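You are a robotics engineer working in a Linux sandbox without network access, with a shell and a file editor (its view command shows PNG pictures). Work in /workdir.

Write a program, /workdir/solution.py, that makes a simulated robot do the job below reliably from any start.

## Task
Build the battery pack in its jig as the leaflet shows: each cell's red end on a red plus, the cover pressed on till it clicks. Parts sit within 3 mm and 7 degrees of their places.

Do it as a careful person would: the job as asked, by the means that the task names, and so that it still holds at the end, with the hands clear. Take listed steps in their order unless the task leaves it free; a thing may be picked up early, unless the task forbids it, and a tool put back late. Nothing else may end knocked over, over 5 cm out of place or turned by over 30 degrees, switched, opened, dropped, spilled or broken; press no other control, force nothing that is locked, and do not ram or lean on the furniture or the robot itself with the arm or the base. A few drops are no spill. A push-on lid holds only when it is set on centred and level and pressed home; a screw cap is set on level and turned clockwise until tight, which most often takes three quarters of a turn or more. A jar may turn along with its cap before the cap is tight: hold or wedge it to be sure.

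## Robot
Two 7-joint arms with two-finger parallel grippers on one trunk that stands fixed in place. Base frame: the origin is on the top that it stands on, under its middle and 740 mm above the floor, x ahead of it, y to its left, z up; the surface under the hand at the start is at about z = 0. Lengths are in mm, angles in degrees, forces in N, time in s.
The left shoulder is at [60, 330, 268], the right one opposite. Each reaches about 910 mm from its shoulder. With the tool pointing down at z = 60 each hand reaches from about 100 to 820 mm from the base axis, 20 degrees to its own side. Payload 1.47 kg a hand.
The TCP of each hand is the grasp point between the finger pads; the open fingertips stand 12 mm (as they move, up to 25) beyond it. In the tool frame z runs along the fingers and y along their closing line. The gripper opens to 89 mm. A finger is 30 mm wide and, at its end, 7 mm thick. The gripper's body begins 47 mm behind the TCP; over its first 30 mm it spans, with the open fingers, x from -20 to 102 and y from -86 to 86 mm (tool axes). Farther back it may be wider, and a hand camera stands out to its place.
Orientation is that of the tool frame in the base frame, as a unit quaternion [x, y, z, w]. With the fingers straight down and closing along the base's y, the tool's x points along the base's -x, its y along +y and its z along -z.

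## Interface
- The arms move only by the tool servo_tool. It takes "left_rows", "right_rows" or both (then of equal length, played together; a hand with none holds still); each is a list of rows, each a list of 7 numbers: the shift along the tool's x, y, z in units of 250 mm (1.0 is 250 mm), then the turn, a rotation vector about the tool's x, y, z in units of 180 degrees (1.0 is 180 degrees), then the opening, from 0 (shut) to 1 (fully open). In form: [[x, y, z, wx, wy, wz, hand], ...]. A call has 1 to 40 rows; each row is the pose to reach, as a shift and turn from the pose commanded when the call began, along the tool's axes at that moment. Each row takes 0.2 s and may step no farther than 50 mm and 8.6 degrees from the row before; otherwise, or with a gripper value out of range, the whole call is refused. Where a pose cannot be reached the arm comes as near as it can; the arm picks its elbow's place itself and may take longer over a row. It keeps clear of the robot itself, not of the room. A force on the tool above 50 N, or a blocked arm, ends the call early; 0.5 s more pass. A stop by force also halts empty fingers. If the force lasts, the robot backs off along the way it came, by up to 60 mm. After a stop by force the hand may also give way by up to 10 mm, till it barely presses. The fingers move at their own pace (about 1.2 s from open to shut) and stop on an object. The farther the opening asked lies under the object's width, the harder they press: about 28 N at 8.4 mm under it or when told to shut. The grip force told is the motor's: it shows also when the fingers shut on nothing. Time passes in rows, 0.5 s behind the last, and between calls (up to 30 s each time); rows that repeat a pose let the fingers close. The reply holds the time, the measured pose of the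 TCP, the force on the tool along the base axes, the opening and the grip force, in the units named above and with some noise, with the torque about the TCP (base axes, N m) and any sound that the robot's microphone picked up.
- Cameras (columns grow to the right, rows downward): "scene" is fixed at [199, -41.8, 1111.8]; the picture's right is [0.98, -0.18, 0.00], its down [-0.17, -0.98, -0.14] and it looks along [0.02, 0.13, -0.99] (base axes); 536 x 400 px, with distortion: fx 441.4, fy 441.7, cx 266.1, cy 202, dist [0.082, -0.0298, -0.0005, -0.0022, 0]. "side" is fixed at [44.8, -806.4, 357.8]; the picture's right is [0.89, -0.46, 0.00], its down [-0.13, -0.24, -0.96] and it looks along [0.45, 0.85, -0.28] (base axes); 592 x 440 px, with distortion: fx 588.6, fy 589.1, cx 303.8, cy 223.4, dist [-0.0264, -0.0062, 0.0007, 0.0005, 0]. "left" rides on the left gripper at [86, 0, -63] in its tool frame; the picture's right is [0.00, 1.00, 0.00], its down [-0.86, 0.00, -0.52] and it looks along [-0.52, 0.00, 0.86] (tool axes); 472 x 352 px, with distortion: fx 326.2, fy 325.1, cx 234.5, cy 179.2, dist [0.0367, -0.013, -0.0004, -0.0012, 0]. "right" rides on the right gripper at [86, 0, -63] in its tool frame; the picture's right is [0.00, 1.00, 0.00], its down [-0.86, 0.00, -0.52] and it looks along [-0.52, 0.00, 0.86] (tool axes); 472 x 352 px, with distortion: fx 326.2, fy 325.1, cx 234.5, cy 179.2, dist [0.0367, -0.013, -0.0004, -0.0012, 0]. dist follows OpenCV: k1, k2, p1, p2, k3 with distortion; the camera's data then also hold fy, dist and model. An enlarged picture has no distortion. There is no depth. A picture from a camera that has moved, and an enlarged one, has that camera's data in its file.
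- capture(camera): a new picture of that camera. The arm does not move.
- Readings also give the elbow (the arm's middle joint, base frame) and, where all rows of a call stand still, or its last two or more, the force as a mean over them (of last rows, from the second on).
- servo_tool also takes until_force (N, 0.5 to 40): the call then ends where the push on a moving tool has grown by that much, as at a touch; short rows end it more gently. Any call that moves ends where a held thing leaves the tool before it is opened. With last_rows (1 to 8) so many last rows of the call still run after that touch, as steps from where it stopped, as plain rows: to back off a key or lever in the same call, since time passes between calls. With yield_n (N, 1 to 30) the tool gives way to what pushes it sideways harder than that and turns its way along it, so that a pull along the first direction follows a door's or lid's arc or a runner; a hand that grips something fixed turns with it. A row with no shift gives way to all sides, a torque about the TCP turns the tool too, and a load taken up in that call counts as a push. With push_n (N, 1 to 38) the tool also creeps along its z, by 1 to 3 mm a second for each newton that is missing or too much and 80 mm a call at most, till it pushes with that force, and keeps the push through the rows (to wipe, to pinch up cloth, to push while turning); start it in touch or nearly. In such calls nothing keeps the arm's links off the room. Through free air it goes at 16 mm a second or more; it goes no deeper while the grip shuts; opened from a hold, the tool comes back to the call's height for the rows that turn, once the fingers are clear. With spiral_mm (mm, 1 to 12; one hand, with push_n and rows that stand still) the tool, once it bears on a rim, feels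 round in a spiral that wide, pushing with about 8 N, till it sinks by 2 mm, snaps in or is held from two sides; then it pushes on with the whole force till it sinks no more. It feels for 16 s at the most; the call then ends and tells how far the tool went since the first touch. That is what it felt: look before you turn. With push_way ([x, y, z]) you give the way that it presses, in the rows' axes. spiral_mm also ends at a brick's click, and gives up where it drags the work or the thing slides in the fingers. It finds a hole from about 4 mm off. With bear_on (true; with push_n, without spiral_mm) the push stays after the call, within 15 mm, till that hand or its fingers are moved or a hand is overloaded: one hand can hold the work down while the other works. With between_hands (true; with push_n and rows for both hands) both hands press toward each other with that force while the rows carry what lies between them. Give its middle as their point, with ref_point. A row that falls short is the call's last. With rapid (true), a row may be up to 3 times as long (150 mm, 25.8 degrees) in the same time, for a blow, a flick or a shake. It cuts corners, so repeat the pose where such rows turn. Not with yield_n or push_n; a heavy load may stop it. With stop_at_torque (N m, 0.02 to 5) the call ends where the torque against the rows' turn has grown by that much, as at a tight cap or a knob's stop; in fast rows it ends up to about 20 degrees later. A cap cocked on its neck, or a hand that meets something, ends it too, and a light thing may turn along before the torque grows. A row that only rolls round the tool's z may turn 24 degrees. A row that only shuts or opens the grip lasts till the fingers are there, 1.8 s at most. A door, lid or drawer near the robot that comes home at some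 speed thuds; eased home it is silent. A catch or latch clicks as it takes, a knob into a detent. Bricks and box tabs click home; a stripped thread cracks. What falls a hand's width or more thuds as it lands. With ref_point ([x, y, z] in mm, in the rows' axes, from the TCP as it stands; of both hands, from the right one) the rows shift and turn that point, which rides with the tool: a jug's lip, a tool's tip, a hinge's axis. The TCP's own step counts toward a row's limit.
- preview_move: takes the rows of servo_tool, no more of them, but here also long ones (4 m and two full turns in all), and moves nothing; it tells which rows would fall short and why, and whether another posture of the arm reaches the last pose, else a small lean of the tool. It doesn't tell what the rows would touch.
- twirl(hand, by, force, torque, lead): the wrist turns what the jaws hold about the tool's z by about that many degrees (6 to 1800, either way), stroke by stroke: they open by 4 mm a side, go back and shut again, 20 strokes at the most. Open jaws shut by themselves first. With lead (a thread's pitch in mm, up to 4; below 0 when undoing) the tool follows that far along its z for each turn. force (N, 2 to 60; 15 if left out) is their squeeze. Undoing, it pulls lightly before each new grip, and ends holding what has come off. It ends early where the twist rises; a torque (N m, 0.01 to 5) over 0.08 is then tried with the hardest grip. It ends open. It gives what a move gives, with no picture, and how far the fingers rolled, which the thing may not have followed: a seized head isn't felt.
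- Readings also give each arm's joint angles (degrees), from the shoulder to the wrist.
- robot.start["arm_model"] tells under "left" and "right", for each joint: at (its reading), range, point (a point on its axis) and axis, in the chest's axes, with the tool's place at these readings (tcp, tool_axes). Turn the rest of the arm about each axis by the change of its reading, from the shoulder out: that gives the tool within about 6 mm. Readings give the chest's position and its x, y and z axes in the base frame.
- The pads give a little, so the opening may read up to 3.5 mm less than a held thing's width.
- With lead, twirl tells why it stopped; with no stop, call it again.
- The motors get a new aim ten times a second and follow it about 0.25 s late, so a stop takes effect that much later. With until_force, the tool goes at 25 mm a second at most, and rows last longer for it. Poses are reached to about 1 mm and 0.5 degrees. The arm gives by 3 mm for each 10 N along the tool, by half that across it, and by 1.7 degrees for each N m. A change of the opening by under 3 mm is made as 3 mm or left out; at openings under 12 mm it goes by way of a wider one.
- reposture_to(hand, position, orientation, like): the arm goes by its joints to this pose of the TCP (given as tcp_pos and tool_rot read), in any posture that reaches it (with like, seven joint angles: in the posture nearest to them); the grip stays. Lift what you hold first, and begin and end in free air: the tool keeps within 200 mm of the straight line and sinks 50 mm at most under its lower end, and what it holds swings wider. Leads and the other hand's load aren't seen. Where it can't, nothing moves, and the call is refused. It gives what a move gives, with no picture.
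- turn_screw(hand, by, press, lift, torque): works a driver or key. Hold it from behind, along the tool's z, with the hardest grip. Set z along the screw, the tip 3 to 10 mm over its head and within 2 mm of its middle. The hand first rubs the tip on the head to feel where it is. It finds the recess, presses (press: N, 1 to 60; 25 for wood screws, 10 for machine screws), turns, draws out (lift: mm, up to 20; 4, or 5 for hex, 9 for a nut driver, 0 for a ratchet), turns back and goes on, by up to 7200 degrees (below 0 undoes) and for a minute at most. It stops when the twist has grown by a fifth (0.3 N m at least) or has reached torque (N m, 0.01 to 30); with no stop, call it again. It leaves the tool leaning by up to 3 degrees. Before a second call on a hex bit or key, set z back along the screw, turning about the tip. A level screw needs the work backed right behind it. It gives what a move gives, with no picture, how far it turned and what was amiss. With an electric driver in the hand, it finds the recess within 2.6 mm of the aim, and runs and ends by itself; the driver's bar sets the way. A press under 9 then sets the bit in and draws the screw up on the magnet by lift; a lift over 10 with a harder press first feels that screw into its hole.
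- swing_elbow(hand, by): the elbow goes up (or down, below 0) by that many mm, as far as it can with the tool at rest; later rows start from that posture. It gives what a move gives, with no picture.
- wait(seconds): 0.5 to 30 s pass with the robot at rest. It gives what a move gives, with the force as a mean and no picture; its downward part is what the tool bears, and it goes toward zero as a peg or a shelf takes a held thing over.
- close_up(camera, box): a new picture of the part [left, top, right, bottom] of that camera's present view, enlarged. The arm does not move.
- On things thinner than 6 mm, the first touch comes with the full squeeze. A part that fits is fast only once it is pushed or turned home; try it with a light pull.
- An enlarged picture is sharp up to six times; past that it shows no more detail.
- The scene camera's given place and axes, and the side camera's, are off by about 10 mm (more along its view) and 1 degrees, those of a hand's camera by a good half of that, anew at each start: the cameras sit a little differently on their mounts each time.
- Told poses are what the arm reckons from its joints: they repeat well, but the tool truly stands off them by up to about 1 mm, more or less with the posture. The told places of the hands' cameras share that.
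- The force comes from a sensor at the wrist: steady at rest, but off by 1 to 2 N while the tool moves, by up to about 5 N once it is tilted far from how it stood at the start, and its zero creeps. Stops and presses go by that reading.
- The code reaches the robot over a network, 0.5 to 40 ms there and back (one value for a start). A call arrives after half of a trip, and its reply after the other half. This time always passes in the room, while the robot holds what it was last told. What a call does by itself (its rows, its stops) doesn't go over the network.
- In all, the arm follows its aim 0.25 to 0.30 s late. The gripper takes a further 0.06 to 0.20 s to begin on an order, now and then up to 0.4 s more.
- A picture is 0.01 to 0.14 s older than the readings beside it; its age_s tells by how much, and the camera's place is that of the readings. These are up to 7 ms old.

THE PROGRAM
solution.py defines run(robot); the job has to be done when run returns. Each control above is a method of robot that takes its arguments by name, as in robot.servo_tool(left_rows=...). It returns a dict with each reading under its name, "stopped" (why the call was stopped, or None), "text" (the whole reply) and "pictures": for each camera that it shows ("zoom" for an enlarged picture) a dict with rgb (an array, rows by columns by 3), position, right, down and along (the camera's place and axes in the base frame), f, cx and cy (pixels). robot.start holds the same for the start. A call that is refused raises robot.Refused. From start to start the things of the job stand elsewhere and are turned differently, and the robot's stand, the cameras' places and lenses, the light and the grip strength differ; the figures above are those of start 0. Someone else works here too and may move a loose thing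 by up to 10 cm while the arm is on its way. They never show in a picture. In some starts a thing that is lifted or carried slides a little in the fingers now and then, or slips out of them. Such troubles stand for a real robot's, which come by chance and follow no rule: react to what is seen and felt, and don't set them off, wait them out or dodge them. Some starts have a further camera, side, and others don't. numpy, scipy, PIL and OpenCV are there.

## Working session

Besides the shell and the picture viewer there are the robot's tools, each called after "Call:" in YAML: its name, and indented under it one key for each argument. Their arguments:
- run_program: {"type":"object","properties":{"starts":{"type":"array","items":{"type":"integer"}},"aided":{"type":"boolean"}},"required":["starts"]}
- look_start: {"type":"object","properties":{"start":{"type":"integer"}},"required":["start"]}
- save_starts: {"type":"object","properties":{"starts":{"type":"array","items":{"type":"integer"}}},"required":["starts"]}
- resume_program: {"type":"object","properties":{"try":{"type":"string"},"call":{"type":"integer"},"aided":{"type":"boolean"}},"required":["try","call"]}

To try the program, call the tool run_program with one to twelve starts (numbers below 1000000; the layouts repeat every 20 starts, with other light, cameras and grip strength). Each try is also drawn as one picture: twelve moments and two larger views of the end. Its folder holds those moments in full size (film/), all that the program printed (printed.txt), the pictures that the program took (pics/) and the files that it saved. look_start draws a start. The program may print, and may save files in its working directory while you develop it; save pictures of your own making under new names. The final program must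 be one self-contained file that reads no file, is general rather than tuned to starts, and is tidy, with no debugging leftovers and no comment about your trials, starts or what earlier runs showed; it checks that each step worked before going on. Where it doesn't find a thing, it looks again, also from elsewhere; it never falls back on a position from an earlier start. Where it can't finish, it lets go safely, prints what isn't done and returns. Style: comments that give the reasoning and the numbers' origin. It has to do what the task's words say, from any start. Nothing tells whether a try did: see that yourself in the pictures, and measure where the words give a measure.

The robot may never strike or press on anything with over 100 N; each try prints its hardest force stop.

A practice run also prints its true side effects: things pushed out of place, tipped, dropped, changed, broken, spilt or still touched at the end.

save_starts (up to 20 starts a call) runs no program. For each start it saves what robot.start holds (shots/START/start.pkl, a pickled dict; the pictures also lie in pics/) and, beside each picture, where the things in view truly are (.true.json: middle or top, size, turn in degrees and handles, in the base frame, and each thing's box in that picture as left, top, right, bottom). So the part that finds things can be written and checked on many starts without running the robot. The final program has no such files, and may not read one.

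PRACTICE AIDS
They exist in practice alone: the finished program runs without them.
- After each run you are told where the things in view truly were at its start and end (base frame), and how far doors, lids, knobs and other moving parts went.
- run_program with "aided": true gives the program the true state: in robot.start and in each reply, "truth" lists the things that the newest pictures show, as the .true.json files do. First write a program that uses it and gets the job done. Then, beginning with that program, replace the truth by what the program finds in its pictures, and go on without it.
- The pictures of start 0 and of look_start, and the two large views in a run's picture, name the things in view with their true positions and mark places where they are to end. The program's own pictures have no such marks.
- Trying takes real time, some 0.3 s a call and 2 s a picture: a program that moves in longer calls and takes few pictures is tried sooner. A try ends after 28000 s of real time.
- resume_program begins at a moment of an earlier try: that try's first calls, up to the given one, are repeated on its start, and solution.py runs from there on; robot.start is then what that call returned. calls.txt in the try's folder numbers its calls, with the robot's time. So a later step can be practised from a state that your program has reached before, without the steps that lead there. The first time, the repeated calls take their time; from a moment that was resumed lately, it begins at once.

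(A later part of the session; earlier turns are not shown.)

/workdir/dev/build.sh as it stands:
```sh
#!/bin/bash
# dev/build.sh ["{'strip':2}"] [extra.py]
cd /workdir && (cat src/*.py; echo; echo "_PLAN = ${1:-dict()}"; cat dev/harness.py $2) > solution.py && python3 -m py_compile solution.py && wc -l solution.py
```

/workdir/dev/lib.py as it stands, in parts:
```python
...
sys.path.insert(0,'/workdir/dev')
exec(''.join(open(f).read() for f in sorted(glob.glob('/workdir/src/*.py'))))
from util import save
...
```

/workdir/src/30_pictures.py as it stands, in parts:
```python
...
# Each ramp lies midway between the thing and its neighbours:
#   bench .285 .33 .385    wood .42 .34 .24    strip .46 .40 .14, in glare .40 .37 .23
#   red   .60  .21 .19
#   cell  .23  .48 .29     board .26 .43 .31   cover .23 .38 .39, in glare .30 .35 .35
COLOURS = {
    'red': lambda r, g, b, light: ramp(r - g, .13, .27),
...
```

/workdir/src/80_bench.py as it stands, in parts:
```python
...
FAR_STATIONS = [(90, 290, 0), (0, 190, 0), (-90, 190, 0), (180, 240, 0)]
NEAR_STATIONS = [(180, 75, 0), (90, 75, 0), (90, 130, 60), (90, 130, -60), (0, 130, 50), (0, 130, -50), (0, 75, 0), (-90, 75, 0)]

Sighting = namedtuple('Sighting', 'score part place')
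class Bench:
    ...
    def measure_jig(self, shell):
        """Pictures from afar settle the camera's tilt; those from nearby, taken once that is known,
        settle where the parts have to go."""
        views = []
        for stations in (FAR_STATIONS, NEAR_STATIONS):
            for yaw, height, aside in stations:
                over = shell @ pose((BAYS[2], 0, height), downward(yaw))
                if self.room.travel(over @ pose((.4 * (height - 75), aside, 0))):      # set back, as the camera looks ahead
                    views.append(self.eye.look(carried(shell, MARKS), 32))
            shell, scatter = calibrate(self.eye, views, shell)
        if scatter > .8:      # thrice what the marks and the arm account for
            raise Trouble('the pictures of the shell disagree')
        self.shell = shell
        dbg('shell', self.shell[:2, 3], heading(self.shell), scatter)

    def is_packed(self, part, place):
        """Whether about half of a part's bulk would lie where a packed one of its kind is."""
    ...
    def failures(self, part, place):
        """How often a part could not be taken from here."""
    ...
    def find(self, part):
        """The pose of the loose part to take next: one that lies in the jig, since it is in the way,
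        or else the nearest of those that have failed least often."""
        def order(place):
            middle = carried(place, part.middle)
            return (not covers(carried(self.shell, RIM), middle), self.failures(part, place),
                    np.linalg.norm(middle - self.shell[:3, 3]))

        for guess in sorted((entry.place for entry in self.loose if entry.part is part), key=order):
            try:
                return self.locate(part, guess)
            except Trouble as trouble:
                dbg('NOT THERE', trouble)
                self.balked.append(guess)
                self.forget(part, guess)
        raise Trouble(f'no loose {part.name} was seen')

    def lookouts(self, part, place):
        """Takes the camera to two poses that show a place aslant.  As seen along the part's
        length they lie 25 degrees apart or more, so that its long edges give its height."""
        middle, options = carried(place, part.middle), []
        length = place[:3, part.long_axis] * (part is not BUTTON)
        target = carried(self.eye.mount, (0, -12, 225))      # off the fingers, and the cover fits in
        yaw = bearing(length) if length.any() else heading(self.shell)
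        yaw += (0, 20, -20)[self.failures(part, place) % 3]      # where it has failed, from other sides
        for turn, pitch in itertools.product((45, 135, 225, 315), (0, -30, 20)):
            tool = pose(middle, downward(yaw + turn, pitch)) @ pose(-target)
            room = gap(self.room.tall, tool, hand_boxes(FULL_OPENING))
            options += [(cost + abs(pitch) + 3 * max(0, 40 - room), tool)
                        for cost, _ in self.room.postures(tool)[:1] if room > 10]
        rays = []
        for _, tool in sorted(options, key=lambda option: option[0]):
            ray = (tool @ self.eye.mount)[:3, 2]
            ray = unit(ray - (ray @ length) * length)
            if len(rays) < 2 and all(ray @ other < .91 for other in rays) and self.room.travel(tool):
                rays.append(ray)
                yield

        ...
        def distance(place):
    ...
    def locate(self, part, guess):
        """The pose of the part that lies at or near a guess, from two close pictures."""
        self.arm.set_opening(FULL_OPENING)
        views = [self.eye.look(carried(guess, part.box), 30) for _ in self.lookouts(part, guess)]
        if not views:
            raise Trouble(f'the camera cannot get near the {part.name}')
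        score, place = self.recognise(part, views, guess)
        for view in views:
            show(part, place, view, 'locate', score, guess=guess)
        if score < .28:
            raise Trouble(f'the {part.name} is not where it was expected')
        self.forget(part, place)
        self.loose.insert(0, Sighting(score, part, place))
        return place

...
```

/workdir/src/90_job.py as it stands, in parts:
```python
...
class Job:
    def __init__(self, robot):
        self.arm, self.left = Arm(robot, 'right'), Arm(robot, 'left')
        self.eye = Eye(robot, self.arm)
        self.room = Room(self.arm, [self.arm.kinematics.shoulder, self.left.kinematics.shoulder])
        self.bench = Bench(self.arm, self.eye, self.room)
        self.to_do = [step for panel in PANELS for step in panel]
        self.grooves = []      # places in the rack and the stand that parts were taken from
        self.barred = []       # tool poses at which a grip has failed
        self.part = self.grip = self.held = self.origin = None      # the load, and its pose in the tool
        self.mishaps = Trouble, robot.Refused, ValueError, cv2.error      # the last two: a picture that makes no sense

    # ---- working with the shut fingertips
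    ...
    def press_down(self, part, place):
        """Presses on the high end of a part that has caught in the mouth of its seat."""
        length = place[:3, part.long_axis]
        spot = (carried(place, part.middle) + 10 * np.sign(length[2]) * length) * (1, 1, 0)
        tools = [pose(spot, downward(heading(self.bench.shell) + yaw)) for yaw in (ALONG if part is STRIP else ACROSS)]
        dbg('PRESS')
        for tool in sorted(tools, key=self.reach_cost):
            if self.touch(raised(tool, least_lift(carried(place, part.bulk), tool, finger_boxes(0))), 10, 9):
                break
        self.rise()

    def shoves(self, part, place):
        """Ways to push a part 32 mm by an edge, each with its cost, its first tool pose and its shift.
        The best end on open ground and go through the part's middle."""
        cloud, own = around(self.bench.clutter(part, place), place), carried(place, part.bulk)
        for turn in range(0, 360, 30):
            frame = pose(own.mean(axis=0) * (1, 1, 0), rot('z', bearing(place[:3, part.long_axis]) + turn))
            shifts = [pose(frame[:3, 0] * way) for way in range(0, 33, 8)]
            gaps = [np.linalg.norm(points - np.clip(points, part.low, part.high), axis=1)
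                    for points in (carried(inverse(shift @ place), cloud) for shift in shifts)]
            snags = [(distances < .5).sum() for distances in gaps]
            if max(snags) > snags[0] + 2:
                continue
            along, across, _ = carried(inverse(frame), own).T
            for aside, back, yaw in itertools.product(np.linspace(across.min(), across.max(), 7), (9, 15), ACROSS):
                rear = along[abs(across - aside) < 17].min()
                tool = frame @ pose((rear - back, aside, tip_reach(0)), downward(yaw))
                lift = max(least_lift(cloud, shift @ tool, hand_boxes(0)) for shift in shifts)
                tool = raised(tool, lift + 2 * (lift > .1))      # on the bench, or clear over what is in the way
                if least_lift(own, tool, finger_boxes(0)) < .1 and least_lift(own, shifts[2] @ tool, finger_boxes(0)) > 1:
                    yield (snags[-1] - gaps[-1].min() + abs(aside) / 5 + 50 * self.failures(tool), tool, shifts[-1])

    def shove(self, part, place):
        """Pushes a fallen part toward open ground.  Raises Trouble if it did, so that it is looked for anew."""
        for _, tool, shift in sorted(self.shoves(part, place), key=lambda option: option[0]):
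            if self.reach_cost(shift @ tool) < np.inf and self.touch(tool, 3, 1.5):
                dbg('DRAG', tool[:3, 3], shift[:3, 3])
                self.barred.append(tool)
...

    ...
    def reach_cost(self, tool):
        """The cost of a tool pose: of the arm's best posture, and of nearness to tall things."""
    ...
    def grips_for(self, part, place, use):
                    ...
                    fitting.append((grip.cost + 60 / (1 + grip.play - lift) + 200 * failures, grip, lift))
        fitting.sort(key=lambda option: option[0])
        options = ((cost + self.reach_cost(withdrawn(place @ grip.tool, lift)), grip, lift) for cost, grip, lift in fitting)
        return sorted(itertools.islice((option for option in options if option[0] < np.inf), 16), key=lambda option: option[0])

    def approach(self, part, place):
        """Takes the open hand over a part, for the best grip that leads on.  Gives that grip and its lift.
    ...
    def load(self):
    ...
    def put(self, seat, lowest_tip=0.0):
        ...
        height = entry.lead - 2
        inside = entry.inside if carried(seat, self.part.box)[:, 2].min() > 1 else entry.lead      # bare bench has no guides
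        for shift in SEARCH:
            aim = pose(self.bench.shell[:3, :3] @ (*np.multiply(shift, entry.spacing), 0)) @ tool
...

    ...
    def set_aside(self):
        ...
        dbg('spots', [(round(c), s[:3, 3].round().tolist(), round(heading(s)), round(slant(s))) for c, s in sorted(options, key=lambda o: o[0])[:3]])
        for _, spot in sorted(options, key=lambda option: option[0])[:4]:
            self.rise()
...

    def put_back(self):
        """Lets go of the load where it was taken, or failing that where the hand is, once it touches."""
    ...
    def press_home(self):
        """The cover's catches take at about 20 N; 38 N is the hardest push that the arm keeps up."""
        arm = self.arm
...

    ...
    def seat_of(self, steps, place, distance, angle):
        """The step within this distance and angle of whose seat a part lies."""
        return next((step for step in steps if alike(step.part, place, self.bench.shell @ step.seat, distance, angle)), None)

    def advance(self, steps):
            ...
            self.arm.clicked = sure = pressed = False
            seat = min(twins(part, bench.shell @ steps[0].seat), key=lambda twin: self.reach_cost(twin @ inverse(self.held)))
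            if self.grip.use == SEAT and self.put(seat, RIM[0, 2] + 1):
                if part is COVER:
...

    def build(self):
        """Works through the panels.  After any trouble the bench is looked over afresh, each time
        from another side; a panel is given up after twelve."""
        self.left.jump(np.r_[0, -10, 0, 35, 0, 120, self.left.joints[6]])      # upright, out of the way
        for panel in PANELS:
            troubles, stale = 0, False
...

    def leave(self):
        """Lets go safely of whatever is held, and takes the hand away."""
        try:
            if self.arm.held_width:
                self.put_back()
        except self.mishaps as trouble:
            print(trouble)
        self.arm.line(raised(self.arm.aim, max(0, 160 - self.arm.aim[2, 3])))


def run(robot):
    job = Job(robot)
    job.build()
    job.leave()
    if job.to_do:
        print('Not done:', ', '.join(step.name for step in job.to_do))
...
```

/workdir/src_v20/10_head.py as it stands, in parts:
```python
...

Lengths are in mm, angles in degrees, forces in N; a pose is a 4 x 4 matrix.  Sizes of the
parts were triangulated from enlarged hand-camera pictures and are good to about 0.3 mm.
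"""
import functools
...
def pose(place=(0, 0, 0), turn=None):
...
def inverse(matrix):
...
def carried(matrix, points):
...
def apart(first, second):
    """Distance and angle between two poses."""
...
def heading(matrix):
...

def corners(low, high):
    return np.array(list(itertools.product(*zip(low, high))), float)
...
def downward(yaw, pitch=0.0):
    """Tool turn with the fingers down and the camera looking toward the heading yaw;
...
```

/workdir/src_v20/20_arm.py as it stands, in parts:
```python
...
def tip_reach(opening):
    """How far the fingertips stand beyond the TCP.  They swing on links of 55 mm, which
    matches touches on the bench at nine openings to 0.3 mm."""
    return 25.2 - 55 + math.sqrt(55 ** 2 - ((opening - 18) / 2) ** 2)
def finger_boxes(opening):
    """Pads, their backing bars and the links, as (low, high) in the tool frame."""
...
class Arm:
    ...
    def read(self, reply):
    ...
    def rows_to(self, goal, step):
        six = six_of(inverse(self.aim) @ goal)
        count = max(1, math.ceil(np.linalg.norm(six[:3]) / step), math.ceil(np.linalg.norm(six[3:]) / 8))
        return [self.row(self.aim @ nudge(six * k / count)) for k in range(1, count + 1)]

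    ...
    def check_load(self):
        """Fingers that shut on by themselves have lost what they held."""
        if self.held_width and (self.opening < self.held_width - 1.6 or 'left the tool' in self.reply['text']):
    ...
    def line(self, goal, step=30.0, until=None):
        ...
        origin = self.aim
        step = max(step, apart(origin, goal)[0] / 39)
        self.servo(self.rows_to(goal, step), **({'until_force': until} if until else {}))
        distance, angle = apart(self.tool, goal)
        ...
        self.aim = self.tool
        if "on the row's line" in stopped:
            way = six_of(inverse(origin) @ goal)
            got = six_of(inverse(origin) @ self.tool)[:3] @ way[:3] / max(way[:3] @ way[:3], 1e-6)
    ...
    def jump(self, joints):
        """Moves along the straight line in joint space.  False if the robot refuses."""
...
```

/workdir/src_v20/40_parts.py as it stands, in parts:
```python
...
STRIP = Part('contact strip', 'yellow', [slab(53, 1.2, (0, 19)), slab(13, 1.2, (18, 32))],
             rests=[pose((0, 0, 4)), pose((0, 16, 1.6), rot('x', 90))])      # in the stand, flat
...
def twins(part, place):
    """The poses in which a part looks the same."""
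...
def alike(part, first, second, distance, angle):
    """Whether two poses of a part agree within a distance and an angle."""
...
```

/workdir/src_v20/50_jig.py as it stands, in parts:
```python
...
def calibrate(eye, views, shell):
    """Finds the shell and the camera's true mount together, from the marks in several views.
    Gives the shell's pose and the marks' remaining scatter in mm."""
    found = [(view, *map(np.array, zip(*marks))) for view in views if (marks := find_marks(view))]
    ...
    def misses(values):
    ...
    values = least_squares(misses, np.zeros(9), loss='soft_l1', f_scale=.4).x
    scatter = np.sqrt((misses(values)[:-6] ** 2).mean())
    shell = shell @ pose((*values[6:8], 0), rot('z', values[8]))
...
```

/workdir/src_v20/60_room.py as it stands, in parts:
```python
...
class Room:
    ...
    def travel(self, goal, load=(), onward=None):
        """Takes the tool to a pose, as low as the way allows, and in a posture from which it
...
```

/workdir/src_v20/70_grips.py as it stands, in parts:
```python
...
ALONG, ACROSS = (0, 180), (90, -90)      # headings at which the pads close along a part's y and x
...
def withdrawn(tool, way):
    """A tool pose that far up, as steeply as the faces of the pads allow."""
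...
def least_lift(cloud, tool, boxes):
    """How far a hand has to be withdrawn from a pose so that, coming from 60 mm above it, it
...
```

Call:
run_program:
  starts: [103,104,107,108,100,110]
  aided: true

```text
start 103: the program ran to its end; ended at 87 s after 55 calls; force stops 0; side effects: none; picture: runs/022_start103/film.png
truly, at the start (base frame, mm): battery cell middle [292.0, 216.0, 15.0], turned -81.0 degrees; battery cell middle [298.0, 184.0, 15.0], turned -81.0 degrees; battery cell middle [303.0, 151.0, 15.0], turned -81.0 degrees; battery cell middle [308.0, 118.0, 15.0], turned -81.0 degrees; battery cell middle [313.0, 86.0, 15.0], turned -81.0 degrees; contact strip middle [392.0, 130.0, 20.0], turned -81.0 degrees; contact strip middle [432.0, 136.0, 20.0], turned -81.0 degrees; circuit board middle [433.0, -169.0, 7.0], turned -97.0 degrees; release button middle [175.0, -184.0, 23.0], turned 78.0 degrees; battery cover middle [233.0, -395.0, 21.0], turned 76.0 degrees; battery lower shell middle [308.0, -76.0, 22.0], turned -81.0 degrees; battery leaflet middle [608.0, 34.0, 133.0], turned -84.0 degrees
truly, at the end (base frame, mm): battery cell middle [292.0, 216.0, 15.0], turned -81.0 degrees; battery cell middle [298.0, 184.0, 15.0], turned -81.0 degrees; battery cell middle [303.0, 151.0, 15.0], turned -81.0 degrees; battery cell middle [308.0, 118.0, 15.0], turned -81.0 degrees; battery cell middle [313.0, 86.0, 15.0], turned -81.0 degrees; contact strip middle [392.0, 130.0, 20.0], turned -81.0 degrees; contact strip middle [432.0, 136.0, 20.0], turned -81.0 degrees; circuit board middle [433.0, -169.0, 7.0], turned -97.0 degrees; release button middle [175.0, -184.0, 23.0], turned 78.0 degrees; battery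 cover middle [233.0, -395.0, 21.0], turned 76.0 degrees; battery lower shell middle [308.0, -76.0, 22.0], turned -81.0 degrees; battery leaflet middle [608.0, 34.0, 133.0], turned -84.0 degrees
The pack is built and its cover has clicked.

start 104: the program ran to its end; ended at 88 s after 55 calls; force stops 0; side effects: none; picture: runs/022_start104/film.png
truly, at the start (base frame, mm): battery cell middle [292.0, 216.0, 15.0], turned -81.0 degrees; battery cell middle [298.0, 184.0, 15.0], turned -81.0 degrees; battery cell middle [303.0, 151.0, 15.0], turned -81.0 degrees; battery cell middle [308.0, 118.0, 15.0], turned -81.0 degrees; battery cell middle [313.0, 86.0, 15.0], turned -81.0 degrees; contact strip middle [392.0, 130.0, 20.0], turned -81.0 degrees; contact strip middle [432.0, 136.0, 20.0], turned -81.0 degrees; circuit board middle [409.0, -392.0, 7.0], turned -93.0 degrees; release button middle [406.0, -11.0, 23.0], turned -78.0 degrees; battery cover middle [239.0, -409.0, 21.0], turned 117.0 degrees; battery leaflet middle [598.0, 9.0, 133.0], turned -85.0 degrees; battery lower shell middle [308.0, -76.0, 22.0], turned -81.0 degrees
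truly, at the end (base frame, mm): battery cell middle [292.0, 216.0, 15.0], turned -81.0 degrees; battery cell middle [298.0, 184.0, 15.0], turned -81.0 degrees; battery cell middle [303.0, 151.0, 15.0], turned -81.0 degrees; battery cell middle [308.0, 118.0, 15.0], turned -81.0 degrees; battery cell middle [313.0, 86.0, 15.0], turned -81.0 degrees; contact strip middle [392.0, 130.0, 20.0], turned -81.0 degrees; contact strip middle [432.0, 136.0, 20.0], turned -81.0 degrees; circuit board middle [409.0, -392.0, 7.0], turned -93.0 degrees; release button middle [406.0, -11.0, 23.0], turned -78.0 degrees; battery cover middle [239.0, -409.0, 21.0], turned 117.0 degrees; battery lower shell middle [308.0, -76.0, 22.0], turned -81.0 degrees; battery leaflet middle [598.0, 9.0, 133.0], turned -85.0 degrees
The pack is built and its cover has clicked.

start 107: the program ran to its end; ended at 90 s after 55 calls; force stops 0; side effects: none; picture: runs/022_start107/film.png
truly, at the start (base frame, mm): battery cell middle [292.0, 216.0, 15.0], turned -81.0 degrees; battery cell middle [298.0, 184.0, 15.0], turned -81.0 degrees; battery cell middle [303.0, 151.0, 15.0], turned -81.0 degrees; battery cell middle [308.0, 118.0, 15.0], turned -81.0 degrees; battery cell middle [313.0, 86.0, 15.0], turned -81.0 degrees; contact strip middle [392.0, 130.0, 20.0], turned -81.0 degrees; contact strip middle [432.0, 136.0, 20.0], turned -81.0 degrees; circuit board middle [435.0, -467.0, 7.0], turned -14.0 degrees; release button middle [437.0, -88.0, 23.0], turned -33.0 degrees; battery cover middle [348.0, -306.0, 21.0], turned 114.0 degrees; battery lower shell middle [308.0, -76.0, 22.0], turned -81.0 degrees; battery leaflet middle [610.0, -64.0, 133.0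], turned -80.0 degrees
truly, at the end (base frame, mm): battery cell middle [292.0, 216.0, 15.0], turned -81.0 degrees; battery cell middle [298.0, 184.0, 15.0], turned -81.0 degrees; battery cell middle [303.0, 151.0, 15.0], turned -81.0 degrees; battery cell middle [308.0, 118.0, 15.0], turned -81.0 degrees; battery cell middle [313.0, 86.0, 15.0], turned -81.0 degrees; contact strip middle [392.0, 130.0, 20.0], turned -81.0 degrees; contact strip middle [432.0, 136.0, 20.0], turned -81.0 degrees; circuit board middle [435.0, -467.0, 7.0], turned -14.0 degrees; release button middle [437.0, -88.0, 23.0], turned -33.0 degrees; battery cover middle [348.0, -306.0, 21.0], turned 114.0 degrees; battery lower shell middle [308.0, -76.0, 22.0], turned -81.0 degrees; battery leaflet middle [610.0, -64.0, 133.0], turned -80.0 degrees
The pack is built and its cover has clicked.

start 108: the program ran to its end; ended at 86 s after 55 calls; force stops 0; side effects: none; picture: runs/022_start108/film.png
truly, at the start (base frame, mm): battery cell middle [292.0, 266.0, 15.0], turned -81.0 degrees; battery cell middle [298.0, 234.0, 15.0], turned -81.0 degrees; battery cell middle [303.0, 201.0, 15.0], turned -81.0 degrees; battery cell middle [308.0, 168.0, 15.0], turned -81.0 degrees; battery cell middle [313.0, 136.0, 15.0], turned -81.0 degrees; contact strip middle [392.0, 180.0, 20.0], turned -81.0 degrees; contact strip middle [432.0, 186.0, 20.0], turned -81.0 degrees; circuit board middle [477.0, -381.0, 7.0], turned -92.0 degrees; release button middle [411.0, -180.0, 23.0], turned -107.0 degrees; battery cover middle [290.0, -320.0, 21.0], turned 178.0 degrees; battery leaflet middle [622.0, -7.0, 133.0], turned -83.0 degrees; battery lower shell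 middle [308.0, -26.0, 22.0], turned -81.0 degrees
truly, at the end (base frame, mm): battery cell middle [292.0, 266.0, 15.0], turned -81.0 degrees; battery cell middle [298.0, 234.0, 15.0], turned -81.0 degrees; battery cell middle [303.0, 201.0, 15.0], turned -81.0 degrees; battery cell middle [308.0, 168.0, 15.0], turned -81.0 degrees; battery cell middle [313.0, 136.0, 15.0], turned -81.0 degrees; contact strip middle [392.0, 180.0, 20.0], turned -81.0 degrees; contact strip middle [432.0, 186.0, 20.0], turned -81.0 degrees; circuit board middle [477.0, -381.0, 7.0], turned -92.0 degrees; release button middle [411.0, -180.0, 23.0], turned -107.0 degrees; battery cover middle [290.0, -320.0, 21.0], turned 178.0 degrees; battery lower shell middle [308.0, -26.0, 22.0], turned -81.0 degrees; battery leaflet middle [622.0, -7.0, 133.0], turned -83.0 degrees
The pack is built and its cover has clicked.

start 100: the program ran to its end; ended at 77 s after 55 calls; force stops 0; side effects: none; picture: runs/022_start100/film.png
truly, at the start (base frame, mm): battery cell middle [242.0, 366.0, 15.0], turned -81.0 degrees; battery cell middle [248.0, 334.0, 15.0], turned -81.0 degrees; battery cell middle [253.0, 301.0, 15.0], turned -81.0 degrees; battery cell middle [258.0, 268.0, 15.0], turned -81.0 degrees; battery cell middle [263.0, 236.0, 15.0], turned -81.0 degrees; contact strip middle [342.0, 280.0, 20.0], turned -81.0 degrees; contact strip middle [382.0, 286.0, 20.0], turned -81.0 degrees; circuit board middle [372.0, -216.0, 7.0], turned -4.0 degrees; release button middle [158.0, -62.0, 23.0], turned 113.0 degrees; battery cover middle [142.0, -195.0, 21.0], turned -148.0 degrees; short breaker point middle [399.0, -558.0, 84.0], turned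 -81.0 degrees; locking roller middle [406.0, -603.0, 34.0], turned -81.0 degrees; locking roller middle [413.0, -645.0, 34.0], turned -81.0 degrees; battery leaflet middle [530.0, 93.0, 133.0], turned -88.0 degrees
truly, at the end (base frame, mm): battery cell middle [242.0, 366.0, 15.0], turned -81.0 degrees; battery cell middle [248.0, 334.0, 15.0], turned -81.0 degrees; battery cell middle [253.0, 301.0, 15.0], turned -81.0 degrees; battery cell middle [258.0, 268.0, 15.0], turned -81.0 degrees; battery cell middle [263.0, 236.0, 15.0], turned -81.0 degrees; contact strip middle [342.0, 280.0, 20.0], turned -81.0 degrees; contact strip middle [382.0, 286.0, 20.0], turned -81.0 degrees; circuit board middle [372.0, -216.0, 7.0], turned -4.0 degrees; release button middle [158.0, -62.0, 23.0], turned 113.0 degrees; battery cover middle [142.0, -195.0, 21.0], turned -148.0 degrees; battery lower shell middle [258.0, 74.0, 22.0], turned -81.0 degrees; battery leaflet middle [530.0, 93.0, 133.0], turned -88.0 degrees
The pack is built and its cover has clicked.

start 110: the program ran to its end; ended at 88 s after 55 calls; force stops 0; side effects: none; picture: runs/022_start110/film.png
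truly, at the start (base frame, mm): battery cell middle [292.0, 216.0, 15.0], turned -81.0 degrees; battery cell middle [298.0, 184.0, 15.0], turned -81.0 degrees; battery cell middle [303.0, 151.0, 15.0], turned -81.0 degrees; battery cell middle [308.0, 118.0, 15.0], turned -81.0 degrees; battery cell middle [313.0, 86.0, 15.0], turned -81.0 degrees; contact strip middle [392.0, 130.0, 20.0], turned -81.0 degrees; contact strip middle [432.0, 136.0, 20.0], turned -81.0 degrees; circuit board middle [507.0, -351.0, 7.0], turned 7.0 degrees; release button middle [429.0, -37.0, 23.0], turned -173.0 degrees; battery cover middle [252.0, -357.0, 21.0], turned 178.0 degrees; battery leaflet middle [605.0, 43.0, 133.0], turned -82.0 degrees; battery lower shell middle [308.0, -76.0, 22.0], turned -81.0 degrees
truly, at the end (base frame, mm): battery cell middle [292.0, 216.0, 15.0], turned -81.0 degrees; battery cell middle [298.0, 184.0, 15.0], turned -81.0 degrees; battery cell middle [303.0, 151.0, 15.0], turned -81.0 degrees; battery cell middle [308.0, 118.0, 15.0], turned -81.0 degrees; battery cell middle [313.0, 86.0, 15.0], turned -81.0 degrees; contact strip middle [392.0, 130.0, 20.0], turned -81.0 degrees; contact strip middle [432.0, 136.0, 20.0], turned -81.0 degrees; circuit board middle [507.0, -351.0, 7.0], turned 7.0 degrees; release button middle [429.0, -37.0, 23.0], turned -173.0 degrees; battery cover middle [252.0, -357.0, 21.0], turned 178.0 degrees; battery lower shell middle [308.0, -76.0, 22.0], turned -81.0 degrees; battery leaflet middle [605.0, 43.0, 133.0], turned -82.0 degrees
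The pack is built and its cover has clicked.
```

```bash
cd /workdir && for r in runs/022*; do echo $r $(grep "# shell" $r/calls.log) $(grep "# cal" $r/calls.log | tail -1 | cut -c1-130); grep "per view" $r/calls.log | tail -1; done; python3 - <<'E'
import pickle
l=pickle.load(open('/workdir/runs/022_start107/log.pkl','rb'))
print([ (t['name'],t['centre'],t['yaw']) for t in l[0][2]['truth']][-3:])
E
```

```text
runs/022_start100 # shell [258.2 74.5] -80.95063497014601 0.3167738899796751 # cal [-0.26 2.3 7.81 0.47 0.1 0.03 -0.07 -0.19 0.13] [10, 10, 10, 10, 6, 7, 10, 10, 9, 6, 5, 9] 0.3167738899796751
   # per view [[-0.09, -0.26], [0.19, 0.09], [0.06, 0.18], [0.11, 0.22], [-0.16, -0.32], [-0.12, -0.15], [0.22, 0.15], [-0.18, 0.14], [0.14, -0.04], [0.16, 0.09], [-0.73, -0.23], [-0.0, 0.08]]
runs/022_start103 # shell [308.1 -75.89] -80.81560722561514 0.5576787258269784 # cal [ 2.47 -10.05 2.43 -0.13 0.24 0.63 0.14 0.13 -0.27] [10, 9, 10, 10, 8, 5, 11, 8, 7, 8, 4, 7] 0.5576787258269
   # per view [[-0.03, -0.3], [0.12, -0.03], [0.04, -0.07], [-0.39, 0.37], [-0.52, -0.11], [0.1, -0.01], [0.2, -0.95], [-0.26, -0.17], [0.26, -0.04], [0.1, 0.18], [0.11, -0.18], [0.15, 0.36]]
runs/022_start104 # shell [308.21 -75.45] -80.82389910548737 0.25486598238228175 # cal [ 1.18 -3.62 -1.92 -0.11 0.18 -0.11 0.4 -0.19 0.37] [10, 10, 10, 10, 7, 5, 10, 8, 7, 9, 6, 7] 0.25486598238228175
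   # per view [[-0.42, -0.02], [-0.34, 0.09], [-0.41, 0.02], [-0.3, 0.17], [-0.39, 0.07], [0.02, -0.24], [0.27, -0.09], [-0.26, -0.22], [0.18, 0.05], [0.31, 0.02], [0.61, -0.08], [0.22, 0.31]]
runs/022_start107 # shell [309.01 -75.67] -81.01776732424607 0.22878891846304333 # cal [ 4.75 -4.49 9.1 0.19 -0.2 -0.58 -0.26 -0.28 0.77] [10, 9, 10, 10, 5, 5, 10, 8, 9, 7, 4, 6] 0.22878891846304333
   # per view [[0.14, 0.3], [0.65, -0.1], [0.12, 0.15], [0.33, 0.39], [-0.68, 0.02], [0.03, 0.02], [-0.13, -0.41], [-0.22, -0.23], [0.18, -0.0], [0.14, 0.19], [0.06, -0.09], [-0.15, 0.09]]
runs/022_start108 # shell [308.27 -25.91] -81.01414867679425 0.33794825695867853 # cal [-0.98 -2.71 3.6 0.83 -0.46 0.18 -0.2 0.18 -0.18] [10, 10, 10, 10, 9, 6, 10, 9, 7, 9, 5, 10] 0.33794825695867853
   # per view [[-0.18, -0.42], [0.32, -0.37], [0.36, -0.36], [0.1, 0.25], [-0.32, -0.12], [-0.02, 0.07], [0.22, -0.05], [-0.17, -0.04], [-0.06, 0.01], [0.05, 0.07], [-0.34, 0.1], [-0.03, 0.27]]
runs/022_start110 # shell [308.75 -76.05] -81.01744002003227 0.2715653732213065 # cal [-4.08 -1.46 0.51 -0.09 -0.38 -0.95 -0.12 -0.19 0.7 ] [10, 10, 10, 10, 8, 6, 10, 9, 7, 9, 5, 10] 0.2715653732213065
   # per view [[0.48, -0.19], [0.49, 0.39], [0.19, 0.25], [0.1, 0.11], [-0.58, -0.13], [-0.08, -0.25], [0.15, -0.1], [-0.26, -0.11], [0.26, -0.08], [0.37, 0.03], [-0.42, -0.02], [-0.12, 0.19]]
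[('battery cover', [348.0, -306.0, 21.0], 114.0), ('battery lower shell', [308.0, -76.0, 22.0], -81.0), ('battery leaflet', [610.0, -64.0, 133.0], -80.0)]
```

```bash
cd /workdir && python3 - <<'E'
def sub(p,*pairs):
    p='/workdir/src/'+p; s=open(p).read()
    for a,b in pairs:
        assert s.count(a)==1,(p,a,s.count(a))
        s=s.replace(a,b)
    open(p,'w').write(s)
sub('10_head.py',
('''Lengths are in mm, angles in degrees, forces in N; a pose is a 4 x 4 matrix.  Sizes of the
parts were triangulated from enlarged hand-camera pictures and are good to about 0.3 mm.
''','''Each part is found by its colour and outline, gripped, measured again in the hand, lowered
under a force limit, and then looked at in its seat from two sides.  A part that slips out
or has been moved is searched for and taken up from where it lies.

Lengths are in mm, angles in degrees, forces in N; a pose is a 4 x 4 matrix.  The sizes and
colours of the parts, the jig and the hand are measured in enlarged pictures, the sizes to
about 0.3 mm.
'''))
sub('20_arm.py',
('''    """How far the fingertips stand beyond the TCP.  They swing on links of 55 mm, which
    matches touches on the bench at nine openings to 0.3 mm."""''',
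'''    """How far the fingertips stand beyond the TCP.  They swing on links of 55 mm, from the
    stated 12 mm when open to the stated 25 mm with the links parallel to the tool."""'''),
('''        """Fingers that shut on by themselves have lost what they held."""''',
'''        """Fingers that shut on by themselves have lost what they held; the thinnest part has 2.4 mm."""'''),
('''        count = max(1, math.ceil(np.linalg.norm(six[:3]) / step), math.ceil(np.linalg.norm(six[3:]) / 8))
''','''        count = math.ceil(max(1, np.linalg.norm(six[:3]) / step, np.linalg.norm(six[3:]) / 8))      # 8.6 are allowed
'''),
('''        step = max(step, apart(origin, goal)[0] / 39)
''','''        step = max(step, apart(origin, goal)[0] / 39)      # a call has 40 rows at most
'''),
('''        if "on the row's line" in stopped:
''','''        if "on the row's line" in stopped:      # the robot's own aim stays on that line
'''))
sub('30_pictures.py',
('''#   bench .285 .33 .385    wood .42 .34 .24    strip .46 .40 .14, in glare .40 .37 .23
#   red   .60  .21 .19
#   cell  .23  .48 .29     board .26 .43 .31   cover .23 .38 .39, in glare .30 .35 .35
''','''#   bench .285 .33 .385    wood  .42 .34 .24    strip .46 .40 .14, in glare .40 .37 .23
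#   cell  .23  .48 .29     board .26 .43 .31    cover .23 .38 .39, in glare .30 .35 .35
#   red   .60  .21 .19
'''))
sub('50_jig.py',
("Gives the shell's pose and the marks' remaining scatter in mm.","Gives the shell's pose and the distance in mm within which four fifths of the marks then lie."),
("scatter = np.sqrt((misses(values)[:-6] ** 2).mean())","scatter = np.percentile(abs(misses(values)[:-6]), 80)      # a glint may pass for a mark"))
sub('80_bench.py',
("if scatter > .8:      # thrice what the marks and the arm account for","if scatter > 1:      # more than the arm's stated error accounts for"),
('''NEAR_STATIONS = [(180, 75, 0), (90, 75, 0), (90, 130, 60), (90, 130, -60), (0, 130, 50), (0, 130, -50), (0, 75, 0), (-90, 75, 0)]''',
'''NEAR_STATIONS = [(180, 75, 0), (90, 75, 0), (90, 130, 60), (90, 130, -60),
                 (0, 130, 50), (0, 130, -50), (0, 75, 0), (-90, 75, 0)]'''),
('''                if self.room.travel(over @ pose((.4 * (height - 75), aside, 0))):      # set back, as the camera looks ahead
''','''                back = .4 * (height - 75)      # the camera looks aslant
                if self.room.travel(over @ pose((back, aside, 0))):
'''))
sub('90_job.py',
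('''        self.mishaps = Trouble, robot.Refused, ValueError, cv2.error      # the last two: a picture that makes no sense
''','''        # The last two come from sums on a picture that shows nothing of use.
        self.mishaps = Trouble, robot.Refused, ValueError, cv2.error
'''),
('''        """Presses on the high end of a part that has caught in the mouth of its seat."""
''','''        """Presses with 10 N on the high end of a strip or the button that has caught in its seat."""
'''),
('''        tools = [pose(spot, downward(heading(self.bench.shell) + yaw)) for yaw in (ALONG if part is STRIP else ACROSS)]
''','''        yaws = ALONG if part is STRIP else ACROSS
        tools = [pose(spot, downward(heading(self.bench.shell) + yaw)) for yaw in yaws]
'''),
('''                if least_lift(own, tool, finger_boxes(0)) < .1 and least_lift(own, shifts[2] @ tool, finger_boxes(0)) > 1:
                    yield (snags[-1] - gaps[-1].min() + abs(aside) / 5 + 50 * self.failures(tool), tool, shifts[-1])
''','''                at_first, halfway = (least_lift(own, shift @ tool, finger_boxes(0)) for shift in shifts[:3:2])
                if at_first < .1 and halfway > 1:      # the fingers come down beside the part, and then meet it
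                    yield snags[-1] - gaps[-1].min() + abs(aside) / 5 + 50 * self.failures(tool), tool, shifts[-1]
'''),
('''        options = ((cost + self.reach_cost(withdrawn(place @ grip.tool, lift)), grip, lift) for cost, grip, lift in fitting)
        return sorted(itertools.islice((option for option in options if option[0] < np.inf), 16), key=lambda option: option[0])
''','''        options = ((cost + self.reach_cost(withdrawn(place @ grip.tool, lift)), grip, lift)
                   for cost, grip, lift in fitting)
        return best_first(itertools.islice((option for option in options if option[0] < np.inf), 16))
'''),
("        fitting.sort(key=lambda option: option[0])\n",""),
("                   for cost, grip, lift in fitting)","                   for cost, grip, lift in best_first(fitting))"),
("sorted(self.shoves(part, place), key=lambda option: option[0])","best_first(self.shoves(part, place))"),
("sorted(options, key=lambda option: option[0])[:4]","best_first(options)[:4]"),
('''        inside = entry.inside if carried(seat, self.part.box)[:, 2].min() > 1 else entry.lead      # bare bench has no guides
''','''        bare = carried(seat, self.part.box)[:, 2].min() < 1      # on bare bench any touch will do
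        inside = entry.lead if bare else entry.inside
'''),
('''        """The cover's catches take at about 20 N; 38 N is the hardest push that the arm keeps up."""''',
'''        """Presses harder till the cover clicks.  Push fits take 6 to 30 N; push_n goes up to 38."""'''),
('''        return next((step for step in steps if alike(step.part, place, self.bench.shell @ step.seat, distance, angle)), None)
''','''        shell = self.bench.shell
        return next((step for step in steps if alike(step.part, place, shell @ step.seat, distance, angle)), None)
'''),
('''            seat = min(twins(part, bench.shell @ steps[0].seat), key=lambda twin: self.reach_cost(twin @ inverse(self.held)))
''','''            seats = twins(part, bench.shell @ steps[0].seat)
            seat = min(seats, key=lambda twin: self.reach_cost(twin @ inverse(self.held)))
'''),
('''    def build(self):
''','''    def make_room(self):
        """Stands the left arm upright, out of the right one's way."""
        self.left.jump(np.r_[0, -10, 0, 35, 0, 120, self.left.joints[6]])

    def build(self):
'''),
('''        self.left.jump(np.r_[0, -10, 0, 35, 0, 120, self.left.joints[6]])      # upright, out of the way
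''',''),
('''    def leave(self):
        """Lets go safely of whatever is held, and takes the hand away."""
        try:
            if self.arm.held_width:
                self.put_back()
        except self.mishaps as trouble:
            print(trouble)
        self.arm''','''    def let_go(self):
        """After giving up, puts down whatever is still held."""
        if self.arm.held_width:
            self.put_back()

    def leave(self):
        """Takes the fingertips a hand's width over the pack."""
        self.arm'''),
('''    job.build()
    job.leave()
''','''    for stage in (job.make_room, job.build, job.let_go, job.leave):
        try:
            stage()
        except job.mishaps as trouble:
            print(trouble)
'''))
sub('80_bench.py',("sorted(options, key=lambda option: option[0])","best_first(options)"))
sub('10_head.py',('''def corners(low''','''def best_first(options):
    """Sorts tuples by the cost that each begins with."""
    return sorted(options, key=lambda option: option[0])


def corners(low'''))
E
cat > dev/final.sh <<'E'
#!/bin/bash
# the final program: the source without its debugging lines
cd /workdir && cat src/*.py | python3 -c "
import sys,re
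s=sys.stdin.read()
s=re.sub(r'        for view in views:\n +show\(.*\n','',s)
s=re.sub(r'(?m)^ +(dbg|show)\(.*\n','',s)
s=s.replace('except Trouble as trouble:\n                self.balked','except Trouble:\n                self.balked')
sys.stdout.write(s)" > ${1:-solution.py} && python3 -m py_compile ${1:-solution.py} && wc -l ${1:-solution.py}
E
chmod +x dev/final.sh; dev/final.sh /tmp/f.py; awk 'length>120{print NR": "length": "$0}' /tmp/f.py; grep -n "dbg\|show(\|brief" /tmp/f.py; python3 -m pyflakes /tmp/f.py 2>&1 | head; dev/build.sh
```

```text
1684 /tmp/f.py
1071: 122:             play = np.sort(np.where(abs(x) < 15, play, 0))[-8] - .5 + abs(way[0])      # the pads' boxes are 1 mm too wide
1100: 121: SEARCH = [(0, 0), (0, 1), (0, -1), (1, 0), (-1, 0), (1, 1), (-1, -1), (1, -1), (-1, 1), (2, 0), (-2, 0), (0, 2), (0, -2)]
1268: 122:             return [(score - distance(place) / 400, place) for score, place in results if not self.is_packed(part, place)]
python3.13: No module named pyflakes
1793 solution.py
```

```bash
cd /workdir && python3 - <<'E'
def sub(p,*pairs):
    p='/workdir/src/'+p; s=open(p).read()
    for a,b in pairs:
        assert s.count(a)==1,(p,a,s.count(a))
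        s=s.replace(a,b)
    open(p,'w').write(s)
sub('70_grips.py',
("""            play = np.sort(np.where(abs(x) < 15, play, 0))[-8] - .5 + abs(way[0])      # the pads' boxes are 1 mm too wide
""","""            # Eight points make 4 mm2; the pads' boxes are 1 mm wider than the pads.
            play = np.sort(np.where(abs(x) < 15, play, 0))[-8] - .5 + abs(way[0])
"""),
("(1, -1), (-1, 1), (2, 0), (-2, 0), (0, 2), (0, -2)]","(1, -1), (-1, 1),\n          (2, 0), (-2, 0), (0, 2), (0, -2)]"))
sub('80_bench.py',
("""            return [(score - distance(place) / 400, place) for score, place in results if not self.is_packed(part, place)]
""","""            return [(score - distance(place) / 400, place) for score, place in results
                    if not self.is_packed(part, place)]
"""))
E
dev/build.sh
```

```text
1796 solution.py
```

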